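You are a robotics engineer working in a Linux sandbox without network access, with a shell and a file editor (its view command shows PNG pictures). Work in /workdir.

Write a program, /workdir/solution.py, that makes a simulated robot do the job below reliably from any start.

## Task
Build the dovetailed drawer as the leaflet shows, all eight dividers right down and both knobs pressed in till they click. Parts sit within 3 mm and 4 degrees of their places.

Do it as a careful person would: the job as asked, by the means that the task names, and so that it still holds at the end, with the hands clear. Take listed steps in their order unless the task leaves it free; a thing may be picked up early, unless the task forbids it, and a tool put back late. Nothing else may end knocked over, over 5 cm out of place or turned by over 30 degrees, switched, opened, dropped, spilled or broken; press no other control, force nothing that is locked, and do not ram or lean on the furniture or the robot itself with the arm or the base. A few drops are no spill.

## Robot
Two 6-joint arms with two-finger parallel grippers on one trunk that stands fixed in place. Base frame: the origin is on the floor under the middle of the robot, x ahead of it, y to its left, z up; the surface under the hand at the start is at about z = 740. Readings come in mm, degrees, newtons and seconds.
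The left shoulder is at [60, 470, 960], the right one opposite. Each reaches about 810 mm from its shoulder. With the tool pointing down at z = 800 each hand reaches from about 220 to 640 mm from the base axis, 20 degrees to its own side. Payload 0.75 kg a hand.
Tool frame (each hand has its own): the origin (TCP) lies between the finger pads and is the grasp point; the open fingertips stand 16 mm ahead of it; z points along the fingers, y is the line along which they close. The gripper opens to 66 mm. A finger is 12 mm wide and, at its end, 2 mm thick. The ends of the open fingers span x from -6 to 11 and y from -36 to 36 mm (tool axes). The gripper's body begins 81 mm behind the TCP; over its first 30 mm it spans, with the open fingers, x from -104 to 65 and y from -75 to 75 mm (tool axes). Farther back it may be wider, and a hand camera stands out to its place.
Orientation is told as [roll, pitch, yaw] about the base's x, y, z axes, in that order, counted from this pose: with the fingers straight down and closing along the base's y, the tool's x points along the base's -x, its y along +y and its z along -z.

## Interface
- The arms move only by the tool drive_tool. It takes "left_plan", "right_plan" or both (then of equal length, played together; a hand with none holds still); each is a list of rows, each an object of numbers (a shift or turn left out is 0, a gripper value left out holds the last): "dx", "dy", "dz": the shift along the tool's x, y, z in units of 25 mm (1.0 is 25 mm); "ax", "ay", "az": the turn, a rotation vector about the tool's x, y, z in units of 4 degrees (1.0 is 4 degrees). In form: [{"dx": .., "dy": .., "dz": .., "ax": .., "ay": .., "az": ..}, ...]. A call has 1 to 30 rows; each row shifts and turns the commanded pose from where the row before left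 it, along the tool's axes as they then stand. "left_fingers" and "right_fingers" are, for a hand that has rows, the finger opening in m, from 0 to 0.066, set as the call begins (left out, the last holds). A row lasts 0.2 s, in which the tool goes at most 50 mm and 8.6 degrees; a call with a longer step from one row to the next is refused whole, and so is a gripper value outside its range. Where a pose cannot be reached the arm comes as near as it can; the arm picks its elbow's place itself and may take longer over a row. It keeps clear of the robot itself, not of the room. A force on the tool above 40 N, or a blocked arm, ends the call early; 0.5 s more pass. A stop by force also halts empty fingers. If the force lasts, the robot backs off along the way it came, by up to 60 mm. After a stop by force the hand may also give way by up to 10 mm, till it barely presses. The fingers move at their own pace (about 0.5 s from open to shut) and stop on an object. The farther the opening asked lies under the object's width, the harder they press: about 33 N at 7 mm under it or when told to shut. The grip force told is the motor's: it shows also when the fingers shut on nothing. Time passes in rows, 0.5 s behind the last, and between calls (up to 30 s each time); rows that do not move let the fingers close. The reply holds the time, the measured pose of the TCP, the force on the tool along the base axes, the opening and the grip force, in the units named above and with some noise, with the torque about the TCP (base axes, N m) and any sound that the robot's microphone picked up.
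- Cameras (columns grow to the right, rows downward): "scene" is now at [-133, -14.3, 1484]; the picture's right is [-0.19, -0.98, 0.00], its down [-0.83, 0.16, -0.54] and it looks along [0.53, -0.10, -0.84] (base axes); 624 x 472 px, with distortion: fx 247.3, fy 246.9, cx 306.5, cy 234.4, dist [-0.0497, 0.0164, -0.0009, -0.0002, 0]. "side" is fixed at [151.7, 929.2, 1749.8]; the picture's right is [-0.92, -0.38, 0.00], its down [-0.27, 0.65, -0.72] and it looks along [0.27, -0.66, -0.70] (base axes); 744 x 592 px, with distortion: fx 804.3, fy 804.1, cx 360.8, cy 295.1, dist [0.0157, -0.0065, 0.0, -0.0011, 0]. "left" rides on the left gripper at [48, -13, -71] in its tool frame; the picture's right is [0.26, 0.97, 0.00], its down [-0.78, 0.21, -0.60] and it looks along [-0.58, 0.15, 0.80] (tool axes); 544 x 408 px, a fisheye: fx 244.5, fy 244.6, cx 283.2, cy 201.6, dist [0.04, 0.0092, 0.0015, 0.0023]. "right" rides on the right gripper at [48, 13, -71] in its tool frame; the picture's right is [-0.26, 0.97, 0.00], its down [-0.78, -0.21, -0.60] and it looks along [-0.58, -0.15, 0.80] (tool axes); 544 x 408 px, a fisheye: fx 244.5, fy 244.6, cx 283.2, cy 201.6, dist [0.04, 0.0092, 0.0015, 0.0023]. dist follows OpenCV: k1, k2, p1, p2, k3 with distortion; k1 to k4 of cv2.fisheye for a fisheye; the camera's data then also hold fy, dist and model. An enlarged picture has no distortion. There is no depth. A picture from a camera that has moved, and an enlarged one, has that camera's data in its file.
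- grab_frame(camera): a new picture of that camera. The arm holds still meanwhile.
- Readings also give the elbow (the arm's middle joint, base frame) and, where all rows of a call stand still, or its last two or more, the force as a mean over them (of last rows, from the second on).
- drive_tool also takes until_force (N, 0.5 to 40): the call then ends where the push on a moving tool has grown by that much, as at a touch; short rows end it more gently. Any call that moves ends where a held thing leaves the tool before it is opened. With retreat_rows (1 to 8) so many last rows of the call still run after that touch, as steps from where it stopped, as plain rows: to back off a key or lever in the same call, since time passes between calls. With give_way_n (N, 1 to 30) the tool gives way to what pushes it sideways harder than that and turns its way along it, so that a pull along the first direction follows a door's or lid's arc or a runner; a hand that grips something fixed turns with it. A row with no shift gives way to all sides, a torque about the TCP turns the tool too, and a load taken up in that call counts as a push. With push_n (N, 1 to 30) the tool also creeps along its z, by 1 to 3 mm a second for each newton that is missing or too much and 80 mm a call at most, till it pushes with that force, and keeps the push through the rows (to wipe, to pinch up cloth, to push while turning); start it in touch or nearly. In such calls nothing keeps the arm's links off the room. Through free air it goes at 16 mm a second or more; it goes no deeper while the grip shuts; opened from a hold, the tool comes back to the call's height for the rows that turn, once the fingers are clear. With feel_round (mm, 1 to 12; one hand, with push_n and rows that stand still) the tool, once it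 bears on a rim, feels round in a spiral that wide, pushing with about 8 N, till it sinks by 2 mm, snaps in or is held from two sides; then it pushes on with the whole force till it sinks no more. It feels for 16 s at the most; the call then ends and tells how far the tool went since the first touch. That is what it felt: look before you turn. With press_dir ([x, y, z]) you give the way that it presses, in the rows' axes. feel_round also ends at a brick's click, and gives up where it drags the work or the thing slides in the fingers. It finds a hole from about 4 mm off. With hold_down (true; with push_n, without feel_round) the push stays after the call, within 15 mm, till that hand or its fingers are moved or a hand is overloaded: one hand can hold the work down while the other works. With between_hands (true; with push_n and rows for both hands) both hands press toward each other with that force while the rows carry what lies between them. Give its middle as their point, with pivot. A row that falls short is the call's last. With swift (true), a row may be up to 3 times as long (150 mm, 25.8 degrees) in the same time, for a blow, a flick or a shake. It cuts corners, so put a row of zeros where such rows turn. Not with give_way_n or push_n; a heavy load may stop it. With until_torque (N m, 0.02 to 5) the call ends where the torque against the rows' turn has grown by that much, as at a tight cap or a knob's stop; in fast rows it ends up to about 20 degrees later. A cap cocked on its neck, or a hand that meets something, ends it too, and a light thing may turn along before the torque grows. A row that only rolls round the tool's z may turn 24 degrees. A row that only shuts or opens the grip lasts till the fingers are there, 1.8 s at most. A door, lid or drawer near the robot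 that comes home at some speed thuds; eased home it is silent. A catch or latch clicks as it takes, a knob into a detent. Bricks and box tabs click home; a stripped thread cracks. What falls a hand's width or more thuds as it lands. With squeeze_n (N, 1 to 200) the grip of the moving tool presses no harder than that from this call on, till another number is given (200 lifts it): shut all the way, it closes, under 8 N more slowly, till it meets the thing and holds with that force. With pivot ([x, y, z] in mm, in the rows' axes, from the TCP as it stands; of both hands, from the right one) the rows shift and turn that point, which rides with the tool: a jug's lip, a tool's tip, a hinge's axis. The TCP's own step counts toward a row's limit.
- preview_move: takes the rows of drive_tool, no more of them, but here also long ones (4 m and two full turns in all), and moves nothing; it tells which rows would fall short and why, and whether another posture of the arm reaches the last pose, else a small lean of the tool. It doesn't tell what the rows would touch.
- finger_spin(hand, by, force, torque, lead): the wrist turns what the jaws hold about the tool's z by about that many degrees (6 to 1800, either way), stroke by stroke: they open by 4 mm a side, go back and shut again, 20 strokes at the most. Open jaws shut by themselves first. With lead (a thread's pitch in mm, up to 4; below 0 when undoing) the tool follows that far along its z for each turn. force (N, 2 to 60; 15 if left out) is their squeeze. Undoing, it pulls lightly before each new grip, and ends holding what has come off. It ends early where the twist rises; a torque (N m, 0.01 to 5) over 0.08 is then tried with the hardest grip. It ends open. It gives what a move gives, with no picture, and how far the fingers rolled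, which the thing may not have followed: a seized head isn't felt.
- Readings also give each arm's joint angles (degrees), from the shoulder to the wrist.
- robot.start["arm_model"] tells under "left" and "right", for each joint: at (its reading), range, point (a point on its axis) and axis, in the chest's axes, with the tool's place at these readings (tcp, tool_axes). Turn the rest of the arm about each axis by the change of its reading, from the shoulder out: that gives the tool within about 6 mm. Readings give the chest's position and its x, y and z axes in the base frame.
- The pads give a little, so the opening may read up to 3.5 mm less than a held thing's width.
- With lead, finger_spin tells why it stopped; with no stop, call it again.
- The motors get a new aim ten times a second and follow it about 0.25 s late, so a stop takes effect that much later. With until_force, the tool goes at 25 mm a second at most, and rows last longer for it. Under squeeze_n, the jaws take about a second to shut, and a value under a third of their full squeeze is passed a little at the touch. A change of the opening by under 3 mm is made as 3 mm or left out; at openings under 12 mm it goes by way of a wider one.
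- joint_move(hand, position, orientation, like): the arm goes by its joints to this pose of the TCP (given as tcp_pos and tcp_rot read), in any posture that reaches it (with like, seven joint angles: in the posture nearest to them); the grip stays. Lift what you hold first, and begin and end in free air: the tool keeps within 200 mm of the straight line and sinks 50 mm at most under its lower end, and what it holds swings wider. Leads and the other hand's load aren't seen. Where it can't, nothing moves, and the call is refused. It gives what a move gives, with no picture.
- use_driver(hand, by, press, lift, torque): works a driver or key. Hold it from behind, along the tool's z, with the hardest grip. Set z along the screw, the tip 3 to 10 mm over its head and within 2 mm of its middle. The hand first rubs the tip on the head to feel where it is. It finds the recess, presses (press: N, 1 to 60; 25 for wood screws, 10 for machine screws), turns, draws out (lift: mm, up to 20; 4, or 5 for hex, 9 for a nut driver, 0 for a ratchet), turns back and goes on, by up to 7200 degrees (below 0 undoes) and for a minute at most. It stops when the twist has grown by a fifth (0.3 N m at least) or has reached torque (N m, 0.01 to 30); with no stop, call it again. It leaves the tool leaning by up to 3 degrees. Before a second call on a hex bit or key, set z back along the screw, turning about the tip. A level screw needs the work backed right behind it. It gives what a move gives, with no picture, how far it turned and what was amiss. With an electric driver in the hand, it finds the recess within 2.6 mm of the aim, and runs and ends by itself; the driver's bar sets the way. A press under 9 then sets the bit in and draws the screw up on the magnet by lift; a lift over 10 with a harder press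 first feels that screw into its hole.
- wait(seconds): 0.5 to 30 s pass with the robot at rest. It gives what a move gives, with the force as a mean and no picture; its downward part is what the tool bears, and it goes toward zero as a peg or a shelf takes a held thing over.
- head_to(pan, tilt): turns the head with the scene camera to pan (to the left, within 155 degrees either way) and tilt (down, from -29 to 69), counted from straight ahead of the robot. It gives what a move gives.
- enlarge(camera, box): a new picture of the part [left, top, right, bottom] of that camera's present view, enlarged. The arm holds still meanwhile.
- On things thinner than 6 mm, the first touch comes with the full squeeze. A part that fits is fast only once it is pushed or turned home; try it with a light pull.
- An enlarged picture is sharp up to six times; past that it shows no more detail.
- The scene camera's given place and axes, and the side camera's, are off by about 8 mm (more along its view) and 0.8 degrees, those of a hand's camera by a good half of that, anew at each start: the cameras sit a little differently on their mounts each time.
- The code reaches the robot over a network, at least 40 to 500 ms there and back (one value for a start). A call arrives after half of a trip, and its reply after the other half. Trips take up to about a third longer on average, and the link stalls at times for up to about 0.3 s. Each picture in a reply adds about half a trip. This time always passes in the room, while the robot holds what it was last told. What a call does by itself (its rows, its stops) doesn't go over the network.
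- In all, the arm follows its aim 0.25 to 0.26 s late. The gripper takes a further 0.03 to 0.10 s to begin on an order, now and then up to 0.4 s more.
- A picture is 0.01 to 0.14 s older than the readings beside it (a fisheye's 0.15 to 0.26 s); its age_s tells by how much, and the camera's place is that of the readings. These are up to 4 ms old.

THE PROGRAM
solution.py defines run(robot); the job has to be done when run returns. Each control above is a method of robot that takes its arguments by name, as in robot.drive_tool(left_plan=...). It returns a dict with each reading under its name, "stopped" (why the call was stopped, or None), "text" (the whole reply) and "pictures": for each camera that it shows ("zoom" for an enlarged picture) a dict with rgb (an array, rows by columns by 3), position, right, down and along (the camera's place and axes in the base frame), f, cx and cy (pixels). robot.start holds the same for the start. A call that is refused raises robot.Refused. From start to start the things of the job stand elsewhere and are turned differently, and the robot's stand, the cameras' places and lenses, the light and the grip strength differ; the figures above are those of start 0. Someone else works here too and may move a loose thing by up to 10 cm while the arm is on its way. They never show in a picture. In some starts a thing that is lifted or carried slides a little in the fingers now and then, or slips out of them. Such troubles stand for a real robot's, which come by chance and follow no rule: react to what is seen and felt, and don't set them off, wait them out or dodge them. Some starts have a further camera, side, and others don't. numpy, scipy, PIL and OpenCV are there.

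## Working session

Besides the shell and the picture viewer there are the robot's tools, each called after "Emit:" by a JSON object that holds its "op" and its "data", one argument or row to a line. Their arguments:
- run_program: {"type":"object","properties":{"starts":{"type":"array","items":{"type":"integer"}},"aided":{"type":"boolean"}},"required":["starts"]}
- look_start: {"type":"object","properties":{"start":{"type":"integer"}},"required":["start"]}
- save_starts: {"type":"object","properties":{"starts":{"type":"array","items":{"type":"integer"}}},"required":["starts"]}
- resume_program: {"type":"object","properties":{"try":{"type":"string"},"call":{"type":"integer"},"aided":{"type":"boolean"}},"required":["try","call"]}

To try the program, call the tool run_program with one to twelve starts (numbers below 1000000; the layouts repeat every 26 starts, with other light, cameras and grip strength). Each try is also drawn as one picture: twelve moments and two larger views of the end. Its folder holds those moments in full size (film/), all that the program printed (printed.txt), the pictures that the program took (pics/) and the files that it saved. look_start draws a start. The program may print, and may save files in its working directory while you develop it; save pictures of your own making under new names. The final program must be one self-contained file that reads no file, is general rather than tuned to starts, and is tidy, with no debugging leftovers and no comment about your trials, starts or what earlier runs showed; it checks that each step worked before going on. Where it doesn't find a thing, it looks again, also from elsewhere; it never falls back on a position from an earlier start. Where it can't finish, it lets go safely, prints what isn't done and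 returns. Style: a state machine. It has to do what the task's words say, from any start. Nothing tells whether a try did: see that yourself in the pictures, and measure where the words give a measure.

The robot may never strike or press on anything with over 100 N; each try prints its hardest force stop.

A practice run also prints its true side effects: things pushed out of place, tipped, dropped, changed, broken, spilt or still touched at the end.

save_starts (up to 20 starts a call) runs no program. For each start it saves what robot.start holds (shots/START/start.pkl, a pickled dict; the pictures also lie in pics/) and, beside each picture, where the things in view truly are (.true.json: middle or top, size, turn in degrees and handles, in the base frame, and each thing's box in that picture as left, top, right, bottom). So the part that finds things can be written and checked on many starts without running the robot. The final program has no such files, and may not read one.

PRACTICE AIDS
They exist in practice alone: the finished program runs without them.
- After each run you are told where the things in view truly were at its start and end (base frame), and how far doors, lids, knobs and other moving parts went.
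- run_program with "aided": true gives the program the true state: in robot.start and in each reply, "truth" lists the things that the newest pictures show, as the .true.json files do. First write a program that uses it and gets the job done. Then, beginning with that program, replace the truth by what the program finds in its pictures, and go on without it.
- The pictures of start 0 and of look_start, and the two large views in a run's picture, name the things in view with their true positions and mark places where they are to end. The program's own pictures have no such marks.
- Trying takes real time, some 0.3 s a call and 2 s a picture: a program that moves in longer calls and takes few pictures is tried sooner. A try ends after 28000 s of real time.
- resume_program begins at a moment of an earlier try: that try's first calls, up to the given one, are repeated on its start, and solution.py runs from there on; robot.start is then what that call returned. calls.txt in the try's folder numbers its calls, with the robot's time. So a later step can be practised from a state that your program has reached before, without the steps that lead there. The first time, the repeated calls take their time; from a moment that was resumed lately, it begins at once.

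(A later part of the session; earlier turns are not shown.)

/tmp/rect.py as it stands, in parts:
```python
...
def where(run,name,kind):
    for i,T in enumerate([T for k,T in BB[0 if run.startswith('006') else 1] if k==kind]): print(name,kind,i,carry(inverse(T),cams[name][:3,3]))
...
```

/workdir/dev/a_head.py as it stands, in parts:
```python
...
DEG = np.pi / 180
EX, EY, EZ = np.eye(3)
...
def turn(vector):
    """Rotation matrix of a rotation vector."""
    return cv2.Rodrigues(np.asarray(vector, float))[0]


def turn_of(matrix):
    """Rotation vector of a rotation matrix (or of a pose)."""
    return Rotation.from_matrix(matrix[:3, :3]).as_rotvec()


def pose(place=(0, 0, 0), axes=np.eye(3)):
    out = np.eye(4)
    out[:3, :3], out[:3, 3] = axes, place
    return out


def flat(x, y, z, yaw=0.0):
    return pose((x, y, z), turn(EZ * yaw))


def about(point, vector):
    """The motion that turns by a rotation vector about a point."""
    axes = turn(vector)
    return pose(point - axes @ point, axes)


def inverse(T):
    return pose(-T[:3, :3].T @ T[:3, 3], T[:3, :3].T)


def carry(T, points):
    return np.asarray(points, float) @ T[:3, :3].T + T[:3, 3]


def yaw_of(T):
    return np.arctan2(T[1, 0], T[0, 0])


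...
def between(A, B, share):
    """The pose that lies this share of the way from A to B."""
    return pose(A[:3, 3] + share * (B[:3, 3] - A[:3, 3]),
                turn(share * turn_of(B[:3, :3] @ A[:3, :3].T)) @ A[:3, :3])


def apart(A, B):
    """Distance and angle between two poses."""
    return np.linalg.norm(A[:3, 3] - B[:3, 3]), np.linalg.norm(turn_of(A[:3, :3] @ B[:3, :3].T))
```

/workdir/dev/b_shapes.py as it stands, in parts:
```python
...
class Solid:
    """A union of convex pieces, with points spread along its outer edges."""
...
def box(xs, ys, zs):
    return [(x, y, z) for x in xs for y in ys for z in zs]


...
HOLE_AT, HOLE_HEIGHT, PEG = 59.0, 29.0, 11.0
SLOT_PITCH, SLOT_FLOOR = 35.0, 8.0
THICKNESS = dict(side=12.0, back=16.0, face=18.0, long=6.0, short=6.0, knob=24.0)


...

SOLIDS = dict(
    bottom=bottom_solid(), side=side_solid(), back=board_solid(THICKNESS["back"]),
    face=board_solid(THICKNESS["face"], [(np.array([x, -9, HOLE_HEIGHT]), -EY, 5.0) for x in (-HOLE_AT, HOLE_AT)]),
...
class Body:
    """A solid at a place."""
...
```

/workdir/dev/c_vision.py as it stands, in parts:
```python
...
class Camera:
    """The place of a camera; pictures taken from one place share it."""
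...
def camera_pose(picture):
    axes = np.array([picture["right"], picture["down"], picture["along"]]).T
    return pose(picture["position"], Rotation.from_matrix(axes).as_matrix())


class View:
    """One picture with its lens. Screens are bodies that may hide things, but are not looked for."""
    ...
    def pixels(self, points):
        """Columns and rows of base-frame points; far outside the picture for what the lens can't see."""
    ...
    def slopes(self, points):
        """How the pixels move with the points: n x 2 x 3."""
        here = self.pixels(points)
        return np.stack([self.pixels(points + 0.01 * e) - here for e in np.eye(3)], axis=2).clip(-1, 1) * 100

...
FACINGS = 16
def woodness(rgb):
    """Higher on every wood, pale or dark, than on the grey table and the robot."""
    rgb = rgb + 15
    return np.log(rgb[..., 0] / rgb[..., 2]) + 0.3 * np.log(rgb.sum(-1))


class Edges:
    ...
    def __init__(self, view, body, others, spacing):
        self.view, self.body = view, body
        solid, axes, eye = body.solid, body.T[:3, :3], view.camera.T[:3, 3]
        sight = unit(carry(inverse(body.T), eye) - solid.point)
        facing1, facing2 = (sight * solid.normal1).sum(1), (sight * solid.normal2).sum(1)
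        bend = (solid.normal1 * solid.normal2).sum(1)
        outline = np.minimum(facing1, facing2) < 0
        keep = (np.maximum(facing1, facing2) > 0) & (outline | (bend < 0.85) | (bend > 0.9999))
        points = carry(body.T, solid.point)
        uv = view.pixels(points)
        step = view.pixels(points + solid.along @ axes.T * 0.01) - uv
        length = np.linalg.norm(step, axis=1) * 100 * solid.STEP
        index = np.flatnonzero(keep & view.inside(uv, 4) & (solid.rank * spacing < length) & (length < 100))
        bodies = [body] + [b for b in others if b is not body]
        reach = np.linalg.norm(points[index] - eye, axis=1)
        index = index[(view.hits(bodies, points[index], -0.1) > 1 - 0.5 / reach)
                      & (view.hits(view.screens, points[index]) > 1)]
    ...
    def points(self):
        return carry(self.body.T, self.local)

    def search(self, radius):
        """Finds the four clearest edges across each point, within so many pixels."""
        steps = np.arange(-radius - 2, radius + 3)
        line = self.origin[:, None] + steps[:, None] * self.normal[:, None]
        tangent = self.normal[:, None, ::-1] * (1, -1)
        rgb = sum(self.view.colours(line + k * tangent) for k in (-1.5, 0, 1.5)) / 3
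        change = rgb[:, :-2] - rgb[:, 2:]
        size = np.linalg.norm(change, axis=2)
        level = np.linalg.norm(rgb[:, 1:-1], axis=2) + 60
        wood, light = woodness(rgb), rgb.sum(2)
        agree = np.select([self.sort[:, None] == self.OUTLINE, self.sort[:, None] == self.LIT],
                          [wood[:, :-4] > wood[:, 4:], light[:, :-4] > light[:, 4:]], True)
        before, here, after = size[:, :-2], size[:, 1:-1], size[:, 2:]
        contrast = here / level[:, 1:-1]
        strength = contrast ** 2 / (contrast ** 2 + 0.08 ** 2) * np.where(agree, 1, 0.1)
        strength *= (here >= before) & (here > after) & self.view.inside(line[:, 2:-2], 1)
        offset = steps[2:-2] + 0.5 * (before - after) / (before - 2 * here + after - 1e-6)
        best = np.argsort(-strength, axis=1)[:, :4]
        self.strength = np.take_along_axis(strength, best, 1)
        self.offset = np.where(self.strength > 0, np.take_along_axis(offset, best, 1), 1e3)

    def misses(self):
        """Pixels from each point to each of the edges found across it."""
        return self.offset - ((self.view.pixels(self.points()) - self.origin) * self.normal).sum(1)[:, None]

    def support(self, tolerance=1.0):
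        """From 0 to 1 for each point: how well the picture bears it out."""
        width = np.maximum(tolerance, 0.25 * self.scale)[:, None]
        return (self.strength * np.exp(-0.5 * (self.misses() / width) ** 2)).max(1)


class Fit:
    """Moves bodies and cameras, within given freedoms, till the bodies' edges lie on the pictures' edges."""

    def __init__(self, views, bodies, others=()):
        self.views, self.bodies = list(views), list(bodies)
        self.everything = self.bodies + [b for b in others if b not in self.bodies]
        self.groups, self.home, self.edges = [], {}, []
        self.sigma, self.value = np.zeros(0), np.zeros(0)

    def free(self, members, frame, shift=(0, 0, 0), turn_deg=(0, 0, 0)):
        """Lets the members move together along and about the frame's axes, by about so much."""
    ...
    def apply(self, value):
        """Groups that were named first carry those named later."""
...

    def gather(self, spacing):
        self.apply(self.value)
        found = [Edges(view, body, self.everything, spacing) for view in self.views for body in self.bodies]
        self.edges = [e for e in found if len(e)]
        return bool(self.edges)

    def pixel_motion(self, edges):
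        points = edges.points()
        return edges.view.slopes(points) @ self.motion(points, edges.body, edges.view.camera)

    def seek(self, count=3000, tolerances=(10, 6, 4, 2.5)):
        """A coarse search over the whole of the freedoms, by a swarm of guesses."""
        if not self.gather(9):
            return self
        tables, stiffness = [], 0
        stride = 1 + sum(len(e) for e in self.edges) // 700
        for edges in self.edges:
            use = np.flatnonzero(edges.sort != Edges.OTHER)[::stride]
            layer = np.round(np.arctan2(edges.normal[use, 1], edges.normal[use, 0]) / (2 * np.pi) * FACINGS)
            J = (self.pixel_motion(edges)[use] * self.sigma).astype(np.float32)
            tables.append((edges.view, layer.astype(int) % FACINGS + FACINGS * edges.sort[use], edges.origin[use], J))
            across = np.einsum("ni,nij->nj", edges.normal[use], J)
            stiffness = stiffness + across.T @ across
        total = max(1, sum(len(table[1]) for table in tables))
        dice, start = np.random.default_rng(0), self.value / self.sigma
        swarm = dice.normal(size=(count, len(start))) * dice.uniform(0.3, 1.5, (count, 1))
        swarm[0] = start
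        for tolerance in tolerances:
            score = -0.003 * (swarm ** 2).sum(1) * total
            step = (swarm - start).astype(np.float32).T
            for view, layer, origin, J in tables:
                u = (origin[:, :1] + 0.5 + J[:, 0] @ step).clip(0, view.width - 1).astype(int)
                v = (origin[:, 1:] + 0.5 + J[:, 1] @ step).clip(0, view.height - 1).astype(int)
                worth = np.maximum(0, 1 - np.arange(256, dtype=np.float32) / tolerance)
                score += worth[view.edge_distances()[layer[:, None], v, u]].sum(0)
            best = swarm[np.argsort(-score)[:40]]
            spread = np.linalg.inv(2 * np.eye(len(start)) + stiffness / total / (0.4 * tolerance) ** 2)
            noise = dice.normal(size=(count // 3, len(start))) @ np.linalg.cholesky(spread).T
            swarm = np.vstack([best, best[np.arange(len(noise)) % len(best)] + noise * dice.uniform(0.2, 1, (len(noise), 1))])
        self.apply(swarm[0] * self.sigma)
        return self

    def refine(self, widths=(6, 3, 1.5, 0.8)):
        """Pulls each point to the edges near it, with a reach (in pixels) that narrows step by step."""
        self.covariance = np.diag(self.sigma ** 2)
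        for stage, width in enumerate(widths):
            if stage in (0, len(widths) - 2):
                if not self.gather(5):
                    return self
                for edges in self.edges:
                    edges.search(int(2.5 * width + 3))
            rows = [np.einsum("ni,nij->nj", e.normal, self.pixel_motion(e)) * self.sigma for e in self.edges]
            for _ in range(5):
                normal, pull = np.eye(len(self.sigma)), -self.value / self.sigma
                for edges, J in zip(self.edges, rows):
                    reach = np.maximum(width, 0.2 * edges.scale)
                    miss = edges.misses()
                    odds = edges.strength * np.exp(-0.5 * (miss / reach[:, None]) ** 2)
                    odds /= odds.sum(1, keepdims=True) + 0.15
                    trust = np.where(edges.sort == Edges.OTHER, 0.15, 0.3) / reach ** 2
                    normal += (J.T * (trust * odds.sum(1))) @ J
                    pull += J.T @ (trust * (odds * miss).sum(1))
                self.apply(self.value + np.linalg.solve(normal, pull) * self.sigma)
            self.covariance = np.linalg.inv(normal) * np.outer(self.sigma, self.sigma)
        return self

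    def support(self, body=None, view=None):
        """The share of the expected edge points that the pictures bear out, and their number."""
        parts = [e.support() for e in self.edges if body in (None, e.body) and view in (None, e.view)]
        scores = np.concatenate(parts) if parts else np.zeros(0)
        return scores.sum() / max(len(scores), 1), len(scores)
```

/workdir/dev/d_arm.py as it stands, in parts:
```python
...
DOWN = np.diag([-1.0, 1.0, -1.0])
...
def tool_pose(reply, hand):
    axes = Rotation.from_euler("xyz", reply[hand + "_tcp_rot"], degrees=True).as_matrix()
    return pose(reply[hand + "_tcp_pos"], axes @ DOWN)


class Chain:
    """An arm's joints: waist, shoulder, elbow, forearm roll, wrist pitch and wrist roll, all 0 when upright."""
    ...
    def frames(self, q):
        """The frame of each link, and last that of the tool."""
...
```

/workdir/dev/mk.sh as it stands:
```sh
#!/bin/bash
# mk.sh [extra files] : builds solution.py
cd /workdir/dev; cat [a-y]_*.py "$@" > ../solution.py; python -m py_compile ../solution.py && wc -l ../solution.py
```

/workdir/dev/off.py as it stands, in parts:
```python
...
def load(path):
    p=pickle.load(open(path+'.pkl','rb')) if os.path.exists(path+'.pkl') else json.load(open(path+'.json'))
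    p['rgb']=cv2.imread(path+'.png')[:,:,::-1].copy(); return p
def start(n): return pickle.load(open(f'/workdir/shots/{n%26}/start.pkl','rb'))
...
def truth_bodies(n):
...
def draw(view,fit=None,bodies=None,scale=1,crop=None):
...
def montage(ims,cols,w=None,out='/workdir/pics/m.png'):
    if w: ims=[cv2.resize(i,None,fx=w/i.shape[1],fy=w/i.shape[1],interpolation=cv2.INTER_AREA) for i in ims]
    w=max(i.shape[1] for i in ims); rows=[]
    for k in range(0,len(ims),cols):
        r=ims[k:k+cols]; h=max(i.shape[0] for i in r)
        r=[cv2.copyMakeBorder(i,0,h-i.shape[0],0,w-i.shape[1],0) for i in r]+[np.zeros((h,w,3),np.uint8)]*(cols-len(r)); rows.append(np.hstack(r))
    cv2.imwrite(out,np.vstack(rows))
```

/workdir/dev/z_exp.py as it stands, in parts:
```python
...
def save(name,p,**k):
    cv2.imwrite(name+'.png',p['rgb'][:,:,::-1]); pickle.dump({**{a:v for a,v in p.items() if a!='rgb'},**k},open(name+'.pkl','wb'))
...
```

View /workdir/pics/m.png

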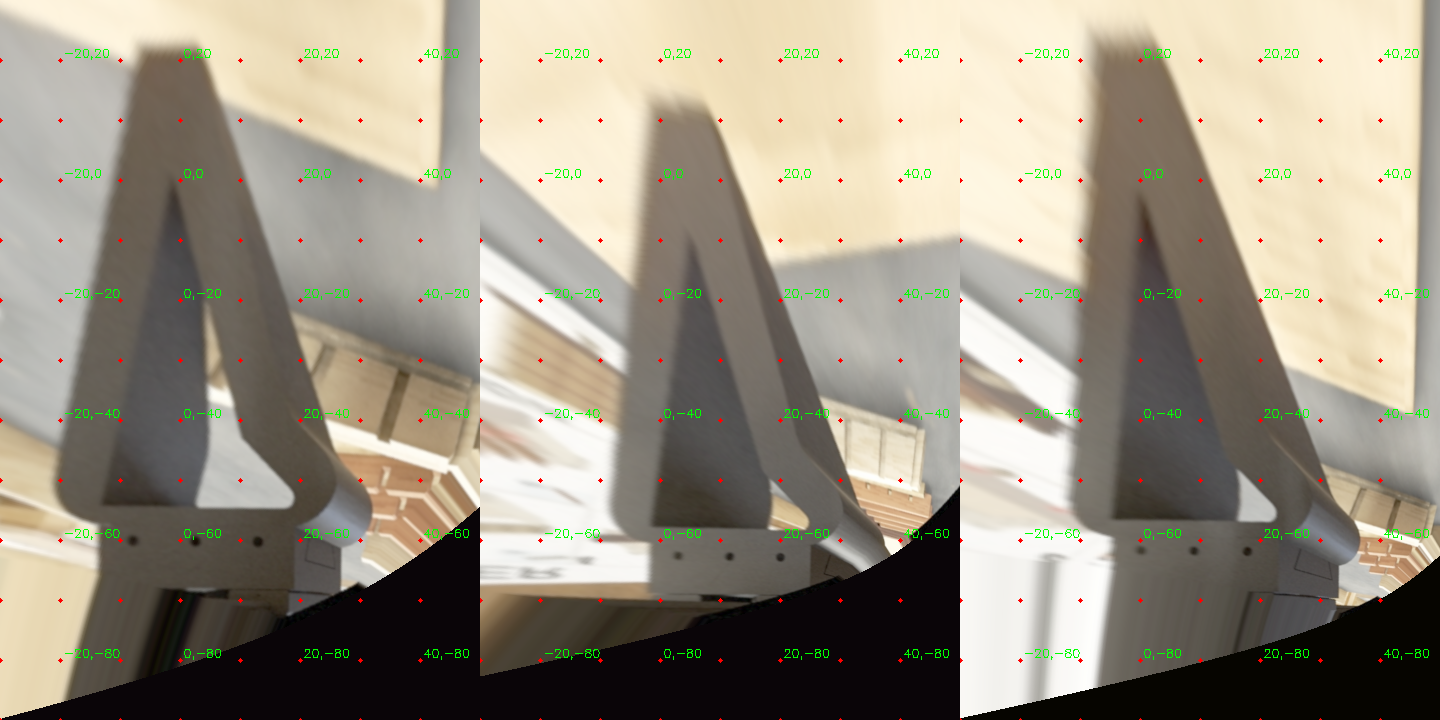

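```bash
cd /workdir; python - <<'EOF'
s=open('/workdir/dev/c_vision.py').read()
s=s.replace("""        wood, light = woodness(rgb), rgb.sum(2)
""","""        light = rgb.sum(2)
        wood = -light if self.body.kind == "finger" else woodness(rgb)
""")
s=s.replace("""            tables.append((edges.view, layer.astype(int) % FACINGS + FACINGS * edges.sort[use], edges.origin[use], J))
""","""            if edges.body.kind == "finger":
                layer = (layer + FACINGS / 2) % FACINGS + FACINGS
            else:
                layer = layer % FACINGS + FACINGS * edges.sort[use]
            tables.append((edges.view, layer.astype(int), edges.origin[use], J))
""")
s=s.replace("""        keep = (np.maximum(facing1, facing2) > 0) & (outline | (bend < 0.85) | (bend > 0.9999))
""","""        crease = ((bend < 0.85) | (bend > 0.9999)) & (body.kind != "finger")
        keep = (np.maximum(facing1, facing2) > 0) & (outline | crease)
""")
open('/workdir/dev/c_vision.py','w').write(s)
EOF
cat > /tmp/t6.py <<'EOF'
exec(open('/workdir/dev/off.py').read())
from scipy.spatial import cKDTree
P=dict(x0=-6,x1=6,t=2,xb=-17,yb=.5,xf=19,tf=16,y0=0.0)
def blade(s):
    p=P
    pts=[(p['x0'],p['y0'],16),(p['x1'],p['y0'],16),(p['x0'],p['t'],16),(p['x1'],p['t'],16),(p['xb'],p['yb'],-45),(p['xf'],p['yb'],-45),(p['xb'],p['tf'],-45),(p['xf'],p['tf'],-45)]
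    S=Solid([[(x,s*y,z) for x,y,z in pts]]); keep=S.point[:,2]>-35
    for k in 'point along normal1 normal2 into1 into2 rank'.split(): setattr(S,k,getattr(S,k)[keep])
    return S
items=[]
for n in range(26):
    st=start(n)
    for h in('left','right'): items.append(([(st['pictures'][h],st[h+'_width'])],inverse(tool_pose(st,h))@camera_pose(st['pictures'][h]),h))
ps=[load('runs/011_start0/'+n) for n in('fing66_z','fing40_z','fing18_z','fing66','fing40')]
items.append(([(p,p['width']) for p in ps],inverse(ps[0]['tcp'])@camera_pose(ps[0]),'left'))
S={s:blade(s) for s in(-1,1)}; fits=[]
for pics,M,h in items:
    cam=Camera(M.copy()); Fs=[]
    for p,w in pics:
        B=[Body('finger',pose((0,s*w/2,0)),S[s]) for s in(-1,1)]; F=Fit([View(p,cam)],B).free([cam],M,3,.3); F.h=h;F.M=M; Fs.append(F)
    Fs[0].seek().refine((3,2,1,.8))
    for F in Fs[1:]: F.apply(Fs[0].value)
    fits.append(Fs)
keys=list(P)
for width in(3,2,1.5,1,.8,.8):
    S={s:blade(s) for s in(-1,1)}; dv={}
    for k in keys:
        P[k]+=.01
        for s in(-1,1):
            S2=blade(s); d,i=cKDTree(S2.point).query(S[s].point); v=(S2.point[i]-S[s].point)*100; v[d>.03]=0; dv[k,s]=v
        P[k]-=.01
    n=len(keys)+6*len(fits); N=np.eye(n); N[:len(keys),:len(keys)]*=.1; g=np.r_[np.zeros(len(keys)),np.concatenate([-Fs[0].value/Fs[0].sigma for Fs in fits])]
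    for i,Fs in enumerate(fits):
      for F in Fs:
        for b,s in zip(F.bodies,(-1,1)): b.solid=S[s]
        F.value=Fs[0].value; F.gather(4)
        for e in F.edges:
            s=int(np.sign(e.body.T[1,3])); e.search(int(2.5*width+3)); ac=np.einsum('ni,nij->nj',e.normal,e.view.slopes(e.points())); idx=cKDTree(S[s].point).query(e.local)[1]
            J=np.c_[np.array([(ac*dv[k,s][idx]).sum(1) for k in keys]).T,np.einsum("ni,nij->nj",e.normal,F.pixel_motion(e))*F.sigma]
            cols=np.r_[np.arange(len(keys)),len(keys)+6*i+np.arange(6)]; miss=e.misses()
            odds=e.strength*np.exp(-.5*(miss/width)**2); odds/=odds.sum(1,keepdims=True)+.15; t=.5/width**2
            N[np.ix_(cols,cols)]+=(J.T*(t*odds.sum(1)))@J; g[cols]+=J.T@(t*(odds*miss).sum(1))
    x=np.linalg.solve(N,g)
    for i,k in enumerate(keys): P[k]+=x[i]
    for i,Fs in enumerate(fits): Fs[0].apply(Fs[0].value+x[len(keys)+6*i:][:6]*Fs[0].sigma)
    print({k:round(float(v),2) for k,v in P.items()},'%.2f'%np.mean([Fs[0].support()[0] for Fs in fits]))
for h in('left','right'):
    V=np.array([np.r_[Fs[0].views[0].camera.T[:3,3]-Fs[0].M[:3,3],Fs[0].value[3:]/DEG] for Fs in fits if Fs[0].h==h]); print(h,V.mean(0),V.std(0),abs(V).max(0))
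print(np.sort([Fs[0].support()[0] for Fs in fits])[:8]); print(V[0],fits[0][0].value,fits[-1][0].value)
o=np.argsort([Fs[0].support()[0] for Fs in fits])
montage([draw(F.views[0],F)[100:408] for F in [fits[i][0] for i in o[:4]]+fits[-1][:2]],3)
EOF
python /tmp/t6.py
```

```text
{'x0': -1.46, 'x1': 8.44, 't': 0.98, 'xb': -19.18, 'yb': 3.14, 'xf': 21.98, 'tf': 21.35, 'y0': -0.73} 0.07
{'x0': -1.61, 'x1': 8.16, 't': 1.27, 'xb': -22.35, 'yb': 4.93, 'xf': 21.12, 'tf': 25.04, 'y0': -0.49} 0.75
{'x0': -2.05, 'x1': 7.81, 't': 1.53, 'xb': -23.8, 'yb': 5.72, 'xf': 20.06, 'tf': 27.75, 'y0': -0.23} 0.81
{'x0': -2.3, 'x1': 7.6, 't': 1.66, 'xb': -24.24, 'yb': 5.95, 'xf': 19.66, 'tf': 28.49, 'y0': -0.09} 0.90
{'x0': -2.37, 'x1': 7.54, 't': 1.67, 'xb': -24.3, 'yb': 5.98, 'xf': 19.59, 'tf': 28.55, 'y0': -0.05} 0.95
{'x0': -2.38, 'x1': 7.54, 't': 1.67, 'xb': -24.29, 'yb': 5.97, 'xf': 19.58, 'tf': 28.53, 'y0': -0.05} 0.96
left [-0.23  1.16 -1.54 -0.03  0.10  0.05] [ 4.20  3.69  3.47  0.25  0.11  0.24] [ 10.60   7.81  10.88   0.53   0.32   0.53]
right [ 0.24  0.89 -1.78 -0.01  0.00  0.08] [ 4.65  2.30  5.12  0.22  0.14  0.26] [ 11.16   5.33   9.36   0.41   0.40   0.60]
[ 0.93  0.93  0.93  0.93  0.94  0.94  0.94  0.94]
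[-5.02  4.58  4.20 -0.01 -0.13  0.36] [ 1.59 -1.10 -4.17 -0.01  0.00  0.00] [ 1.77 -0.86 -4.07 -0.01  0.00  0.00]
```

View /workdir/pics/m.png

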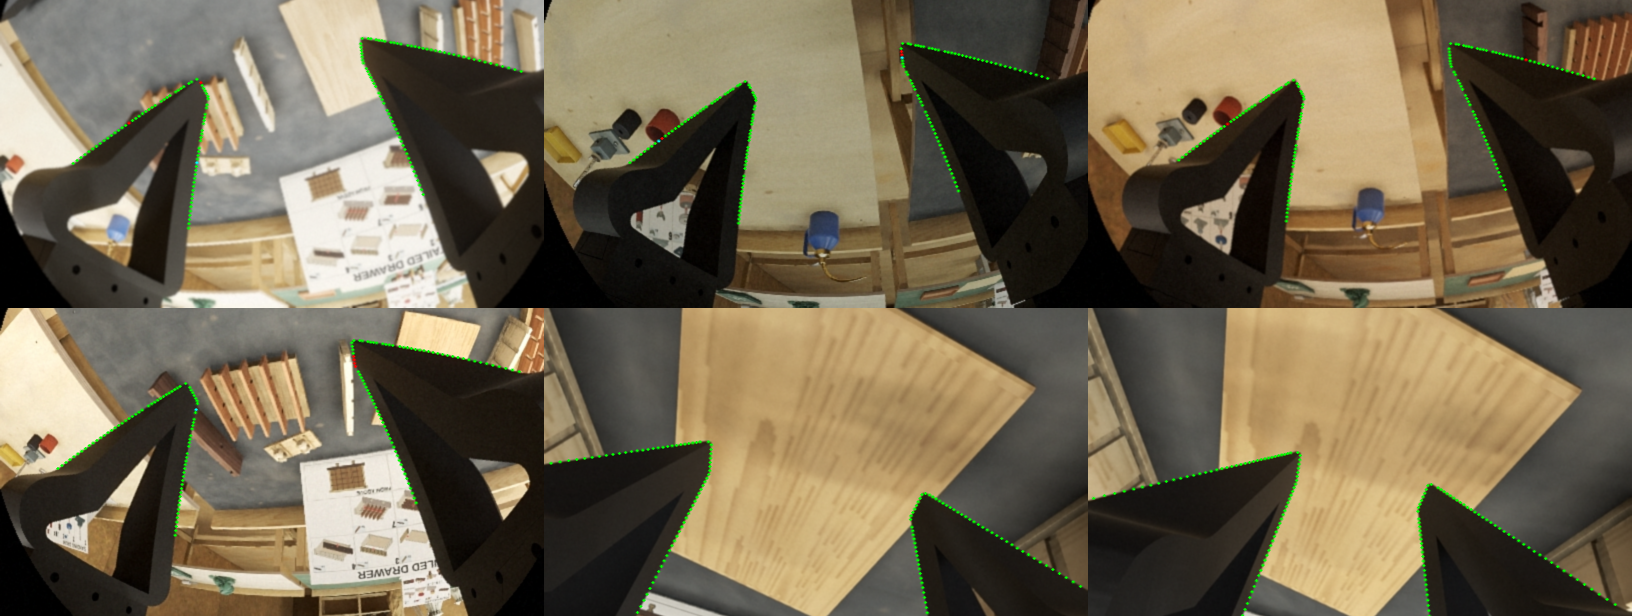

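```bash
cd /workdir; python - <<'EOF'
s=open('dev/c_vision.py').read()
a=s.index('class Fit:'); b=s.index('    def gather(self')
s=s[:a]+'''def leeway(shift=0.0, turn_deg=0.0):
    """Freedoms along and about three axes, each column as long as its likely size."""
    sizes = np.r_[np.ones(3) * shift, np.ones(3) * turn_deg * DEG]
    return np.diag(sizes)[:, sizes > 0]


class Fit:
    """Moves bodies and cameras, within given freedoms, till the bodies' edges lie on the pictures' edges."""

    def __init__(self, views, bodies, others=()):
        self.views, self.bodies = list(views), list(bodies)
        self.everything = self.bodies + [b for b in others if b not in self.bodies]
        self.groups, self.home, self.edges, self.frames = [], {}, [], []
        self.value, self.covariance = np.zeros(0), np.zeros((0, 0))

    def free(self, members, frame, freedoms):
        """Lets the members move together in the frame's axes; gives the place of the new unknowns."""
        columns = slice(len(self.value), len(self.value) + freedoms.shape[1])
        self.groups.append((list(members), frame.copy(), freedoms, columns))
        self.value = np.r_[self.value, np.zeros(freedoms.shape[1])]
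        for member in members:
            self.home.setdefault(member, member.T)
        return columns

    def slide(self, members, shift, yaw_deg):
        """Lets the members move together on the table."""
        frame = flat(*members[0].T[:3, 3], yaw_of(members[0].T))
        return self.free(members, frame, leeway(np.r_[np.ones(2) * shift, 0], np.array([0, 0, yaw_deg])))

    def apply(self, value):
        """Groups that were named first carry those named later."""
        self.value, self.frames = value, []
        moved = {member: np.eye(4) for member in self.home}
        for members, frame, freedoms, columns in self.groups:
            twist = freedoms @ value[columns]
            motion = frame @ pose(twist[:3], turn(twist[3:])) @ inverse(frame)
            self.frames.append(moved[members[0]] @ frame @ pose(twist[:3]))
            for member in members:
                moved[member] = moved[member] @ motion
        for member, motion in moved.items():
            member.T = motion @ self.home[member]

    def undo(self):
        self.apply(np.zeros(len(self.value)))

    def motion(self, points, body, camera=None):
        """How points of the body move against the camera with each freedom: n x 3 x freedoms."""
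        out = np.zeros((len(points), 3, len(self.value)))
        for (members, _, freedoms, columns), frame in zip(self.groups, self.frames):
            sign = (body in members) - (camera in members)
            if sign:
                shifts, spins = frame[:3, :3] @ freedoms[:3], frame[:3, :3] @ freedoms[3:]
                swing = np.cross(spins.T, (points - frame[:3, 3])[:, None]).transpose(0, 2, 1)
                out[:, :, columns] = sign * (shifts + swing)
        return out

'''+s[b:]
s=s.replace("J = (self.pixel_motion(edges)[use] * self.sigma).astype(np.float32)","J = self.pixel_motion(edges)[use].astype(np.float32)")
s=s.replace("np.random.default_rng(0), self.value / self.sigma","np.random.default_rng(0), self.value")
s=s.replace("self.apply(swarm[0] * self.sigma)","self.apply(swarm[0])")
s=s.replace("self.covariance = np.diag(self.sigma ** 2)","self.covariance = np.eye(len(self.value))")
s=s.replace("self.pixel_motion(e)) * self.sigma for e","self.pixel_motion(e)) for e")
s=s.replace("normal, pull = np.eye(len(self.sigma)), -self.value / self.sigma","normal, pull = np.eye(len(self.value)), -self.value")
s=s.replace("np.linalg.solve(normal, pull) * self.sigma)","np.linalg.solve(normal, pull))")
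s=s.replace("np.linalg.inv(normal) * np.outer(self.sigma, self.sigma)","np.linalg.inv(normal)")
open('dev/c_vision.py','w').write(s)

s=open('dev/b_shapes.py').read()
s=s.replace('''SOLIDS = dict(
    bottom''','''def finger_corners(side):
    """In the tool's axes, with the pad at y = 0: the blade, and the knuckle behind it."""
    blade = box((-2.4, 7.5), (0, 1.7 * side), [TIP]) + box((-24.3, 19.6), (6 * side, 28.5 * side), [-45])
    return blade, box((-25, 28), (6 * side, 35 * side), (-81, -40))


def finger_solid(side):
    """The blade alone, with the edges of its front part."""
    solid = Solid(finger_corners(side)[:1])
    solid.rank[solid.point[:, 2] < -35] = np.inf
    return solid


def shade(*pieces):
    """A solid that only hides things or stands in the way."""
    return Solid(pieces, edges=False)


BLADES = {side: finger_solid(side) for side in (-1, 1)}
FINGERS = {side: shade(*finger_corners(side)) for side in (-1, 1)}
PALM = shade(box((-35, 35), (-75, 75), (-111, -81)), box((-104, -35), (-30, 30), (-135, -81)),
             box((-40, 65), (-40, 40), (-215, -83)))
LINK = shade(box((-35, 35), (-40, 40), (-30, 330)))
DECK = shade(box((-300, 178), (-700, 700), (700, 832)))
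SOLIDS = dict(
    bottom''')
s=s.replace("SLOT_PITCH, SLOT_FLOOR = 35.0, 8.0\n","SLOT_PITCH, SLOT_FLOOR = 35.0, 8.0\nTIP = 16.0\n")
open('dev/b_shapes.py','w').write(s)
EOF
cat >> dev/d_arm.py <<'EOF'


class Trouble(Exception):
    """A step did not go as it should."""


class Calibration:
    """Where the tool truly is at given joint readings; a Kalman filter learns it from the hand camera."""

    # Shift and tilt of the arm's foot, joint offsets, sag of the links, shift and turn of the tool.
    SPREAD = np.r_[[6] * 3, [0.5 * DEG] * 2, np.array([1, 0.6, 0.6, 1, 1, 2]) * DEG, [0.6 * DEG] * 4, [3] * 3, [2 * DEG] * 3]
    DRIFT = np.r_[[0.7] * 3, np.zeros(12), [0.3] * 3, [0.25 * DEG] * 3]

    def __init__(self, chain):
        self.chain, self.state, self.covariance = chain, np.zeros(len(self.SPREAD)), np.diag(self.SPREAD ** 2)
        self.last = None

    def tool(self, q, state=None):
        s = self.state if state is None else state
        upper, fore, hand = np.sin(np.cumsum(q[[1, 2, 4]]))
        sag = np.array([0, s[11] * upper + s[12] * fore, s[13] * fore, 0, s[14] * hand, 0])
        foot = pose(s[:3]) @ about(self.chain.shoulder, (s[3], s[4], 0))
        return foot @ self.chain.tool(q + s[5:11] + sag) @ pose(s[15:18], turn(s[18:21]))

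    def joints(self, T):
        """The readings at which the tool is truly at this pose."""
        q = self.chain.joints(T)
        for _ in range(4):
            q = self.chain.joints(T @ inverse(self.tool(q)) @ self.chain.tool(q))
        return q

    def doubt(self, q):
        """The freedoms of the tool's pose at these readings, about its place and in the base's axes."""
        if self.last is not None:
            way = np.linalg.norm((q - self.last) * (1, 1, 1, 0.5, 0.5, 0.3))
            self.covariance += np.diag(self.DRIFT ** 2) * min(1.0, 0.03 + way / (40 * DEG))
        self.last, here = q, self.tool(q)
        steps = np.diag(self.SPREAD) * 0.01
        slope = np.array([twist(here, self.tool(q, self.state + step)) / step.sum() for step in steps]).T
        freedoms = np.linalg.cholesky(slope @ self.covariance @ slope.T)
        self.gain = np.linalg.solve(freedoms, slope @ self.covariance).T
        self.freedoms = freedoms
        return freedoms

    def learn(self, T, covariance):
        """Takes in the pose that a fit has found within the freedoms last given."""
        for _ in range(3):
            self.state = self.state + self.gain @ np.linalg.solve(self.freedoms, twist(self.tool(self.last), T))
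        self.covariance = self.covariance - self.gain @ (np.eye(6) - covariance) @ self.gain.T


class Arm:
    """Moves a tool to true poses: the aims that it sends allow for the joints' sag and friction."""

    def __init__(self, rig, hand):
        self.rig, self.hand, self.side = rig, hand, 1 if hand == "left" else -1
        self.chain = Chain(rig.reply, hand)
        self.calibration = Calibration(self.chain)
        self.q = self.chain.joints(tool_pose(rig.reply, hand))
        self.aim = self.chain.tool(self.q)
        self.heading = np.ones(6)
        self.lag_found = {1: np.zeros(6), -1: np.zeros(6)}
        self.lens = rig.reply["pictures"][hand]
        self.given_mount = inverse(self.aim) @ camera_pose(self.lens)
        self.mount = self.given_mount
        self.held, self.grip = None, np.eye(4)

    @property
    def pose(self):
        return self.calibration.tool(self.q)

    @property
    def opening(self):
        return self.rig.reply[self.hand + "_width"]

    @property
    def force(self):
        reply = self.rig.reply
        return np.array(reply.get(self.hand + "_mean force", reply[self.hand + "_contact_force"]))

    def read(self, T):
        """Takes in a new reading of the tool's pose."""
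        self.q = self.chain.joints(T)
        if self.held:
            self.held.T = self.pose @ self.grip

    def fingers(self, T, solids=FINGERS, kind="arm"):
        return [Body(kind, T @ pose(EY * side * self.opening / 2), solids[side]) for side in (-1, 1)]

    def bodies(self):
        links = self.chain.frames(self.q)
        return self.fingers(self.pose) + [Body("arm", self.pose, PALM)] + [Body("arm", links[k], LINK) for k in (1, 2)]

    def lag(self, q, heading):
        """How far each joint stands beyond its aim when it has come in this direction."""
        upper, fore = np.sin(np.cumsum(q[1:3]))
        load = 0.55 * upper + 0.45 * fore
        sag = np.array([0, 1.65 * load, 0.3, 0, 0, 0])
        friction = np.array([0.13, 0.25 + 0.95 * load, 0.48, 0.2, 0.3, 0.22])
        found = np.where(heading > 0, self.lag_found[1], self.lag_found[-1])
        return (sag - heading * friction) * DEG + found

    def send(self, aims, opening=None, **options):
        """Plays commanded poses; a stop lifts the hand clear and is a trouble."""
        rows = []
        for aim in aims:
            start, (distance, angle) = self.aim, apart(self.aim, aim)
            count = int(max(distance / 48, angle / (8.3 * DEG))) + 1
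            for k in range(1, count + 1):
                step = inverse(self.aim) @ between(start, aim, k / count)
                rows.append(dict(zip(("dx", "dy", "dz", "ax", "ay", "az"),
                                     np.r_[step[:3, 3] / 25, turn_of(step) / (4 * DEG)].tolist())))
                self.aim = between(start, aim, k / count)
        if opening is not None:
            options[self.hand + "_fingers"] = float(np.clip(opening, 0, 66)) / 1000
        for k in range(0, len(rows), 30):
            stopped = self.rig.call("drive_tool", **{self.hand + "_plan": rows[k:k + 30]}, **options)["stopped"]
            if stopped:
                self.aim = self.chain.tool(self.q - self.lag(self.q, np.zeros(6)))
                return stopped
        return None

    def follow(self, path, rest=1, opening=None, free=True):
        """Goes through these joint readings, one a row. In free air it learns how far the joints lag."""
        start, aims, reached = self.q, [], self.q.copy()
        lag = start - self.chain.joints(self.aim)
        moved = np.zeros(6, bool)
        for q in path:
            moves = np.abs(q - reached) > np.array([0.012, 0.06, 0.04, 0.03, 0.03, 0.02]) * DEG
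            self.heading = np.where(moves, np.sign(q - reached), self.heading)
            reached, moved = np.where(moves, q, reached), moved | moves
            aims.append(self.chain.tool(reached - np.where(moved, self.lag(q, self.heading), lag)))
        stopped = self.send(aims + aims[-1:] * rest, opening)
        if stopped:
            raise Trouble(f"the {self.hand} arm was {stopped}")
        if free and rest:
            miss = np.clip(self.q - reached, -0.6 * DEG, 0.6 * DEG) * moved
            for heading, found in self.lag_found.items():
                found += 0.6 * miss * (self.heading == heading)
                np.clip(found, -1.2 * DEG, 1.2 * DEG, out=found)

    def line(self, goal, step=25.0, **options):
        """Goes straight to a true pose, by so many mm a row."""
        start, (distance, angle) = self.pose, apart(self.pose, goal)
        count = int(max(distance, angle * 250) / step) + 1
        self.follow([self.calibration.joints(between(start, goal, k / count)) for k in range(1, count + 1)], **options)

    def jump(self, goal):
        """Goes by the robot's own joint move, after which the commanded pose is known exactly."""
        q = self.calibration.joints(goal)
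        aim = self.chain.tool(q - self.lag(q, np.sign(q - self.q)))
        angles = Rotation.from_matrix(aim[:3, :3] @ DOWN).as_euler("xyz", degrees=True)
        self.rig.call("joint_move", hand=self.hand, position=aim[:3, 3].tolist(), orientation=angles.tolist())
        self.aim = aim

    def set_fingers(self, opening, rows=4):
        self.send([self.aim] * rows, opening)


class Rig:
    """The robot with its newest readings."""

    def __init__(self, robot):
        self.robot, self.reply = robot, robot.start
        self.left, self.right = self.arms = Arm(self, "left"), Arm(self, "right")

    def call(self, control, **arguments):
        self.reply = getattr(self.robot, control)(**arguments)
        for arm in self.arms:
            arm.read(tool_pose(self.reply, arm.hand))
        return self.reply

    def picture(self, camera, box=None):
        if box is None:
            return self.robot.grab_frame(camera=camera)["pictures"][camera]
        return self.robot.enlarge(camera=camera, box=[int(v) for v in box])["pictures"]["zoom"]
EOF
cat >> dev/a_head.py <<'EOF'


def twist(A, B):
    """Shift and turn from one pose to another, in the base's axes."""
    return np.r_[B[:3, 3] - A[:3, 3], turn_of(B[:3, :3] @ A[:3, :3].T)]
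EOF
cat > dev/e7.py <<'EOF'
def run(robot):
    rig=Rig(robot)
    for a in rig.arms: a.jump(tool([330,a.side*560,1040],a.side*20))
    rig.call('head_to',pan=0,tilt=52)
    p=rig.picture('scene'); save('scene',p); V=View(p,Camera(camera_pose(p)))
    for i,(y0,y1) in enumerate(((190,660),(-235,235),(-660,-190))):
        uv=V.pixels(np.array(box((225,800),(y0,y1),(740,796)))); save(f'sv{i}',rig.picture('scene',np.r_[uv.min(0),uv.max(0)]))
    pickle.dump(rig.reply,open('reply.pkl','wb'))
EOF
dev/mk.sh z_exp.py e7.py; cat > /tmp/lay.py <<'EOF'
exec(open('/workdir/dev/off.py').read())
def topview(B,s=.3,txt=''):
    im=np.full((int(700*s),int(1300*s),3),60,np.uint8)
    px=lambda P:np.c_[(650-P[:,1])*s,(850-P[:,0])*s].astype(np.int32)
    cv2.polylines(im,[px(np.array([(225,91),(505,91),(505,-120),(225,-120.)]))],1,(0,160,0))
    for y in(470,-470): cv2.circle(im,tuple(px(np.array([[60,y]]))[0].tolist()),int(590*s),(110,110,110))
    col=dict(bottom=(80,170,220),side=(230,255,255),back=(255,255,120),face=(60,60,200),long=(60,120,255),short=(60,120,255),knob=(255,255,255))
    for b in B:
        lo,hi=b.solid.low,b.solid.high; P=carry(b.T,[(lo[0],lo[1],0),(hi[0],lo[1],0),(hi[0],hi[1],0),(lo[0],hi[1],0)])
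        cv2.fillPoly(im,[px(P)],col.get(b.kind,(120,140,140)))
    cv2.putText(im,txt,(4,14),0,.5,(0,255,0)); return im
if __name__=='__main__': montage([topview(truth_bodies(n),txt=str(n)) for n in range(26)],5)
EOF
python /tmp/lay.py
```

```text
839 ../solution.py
```

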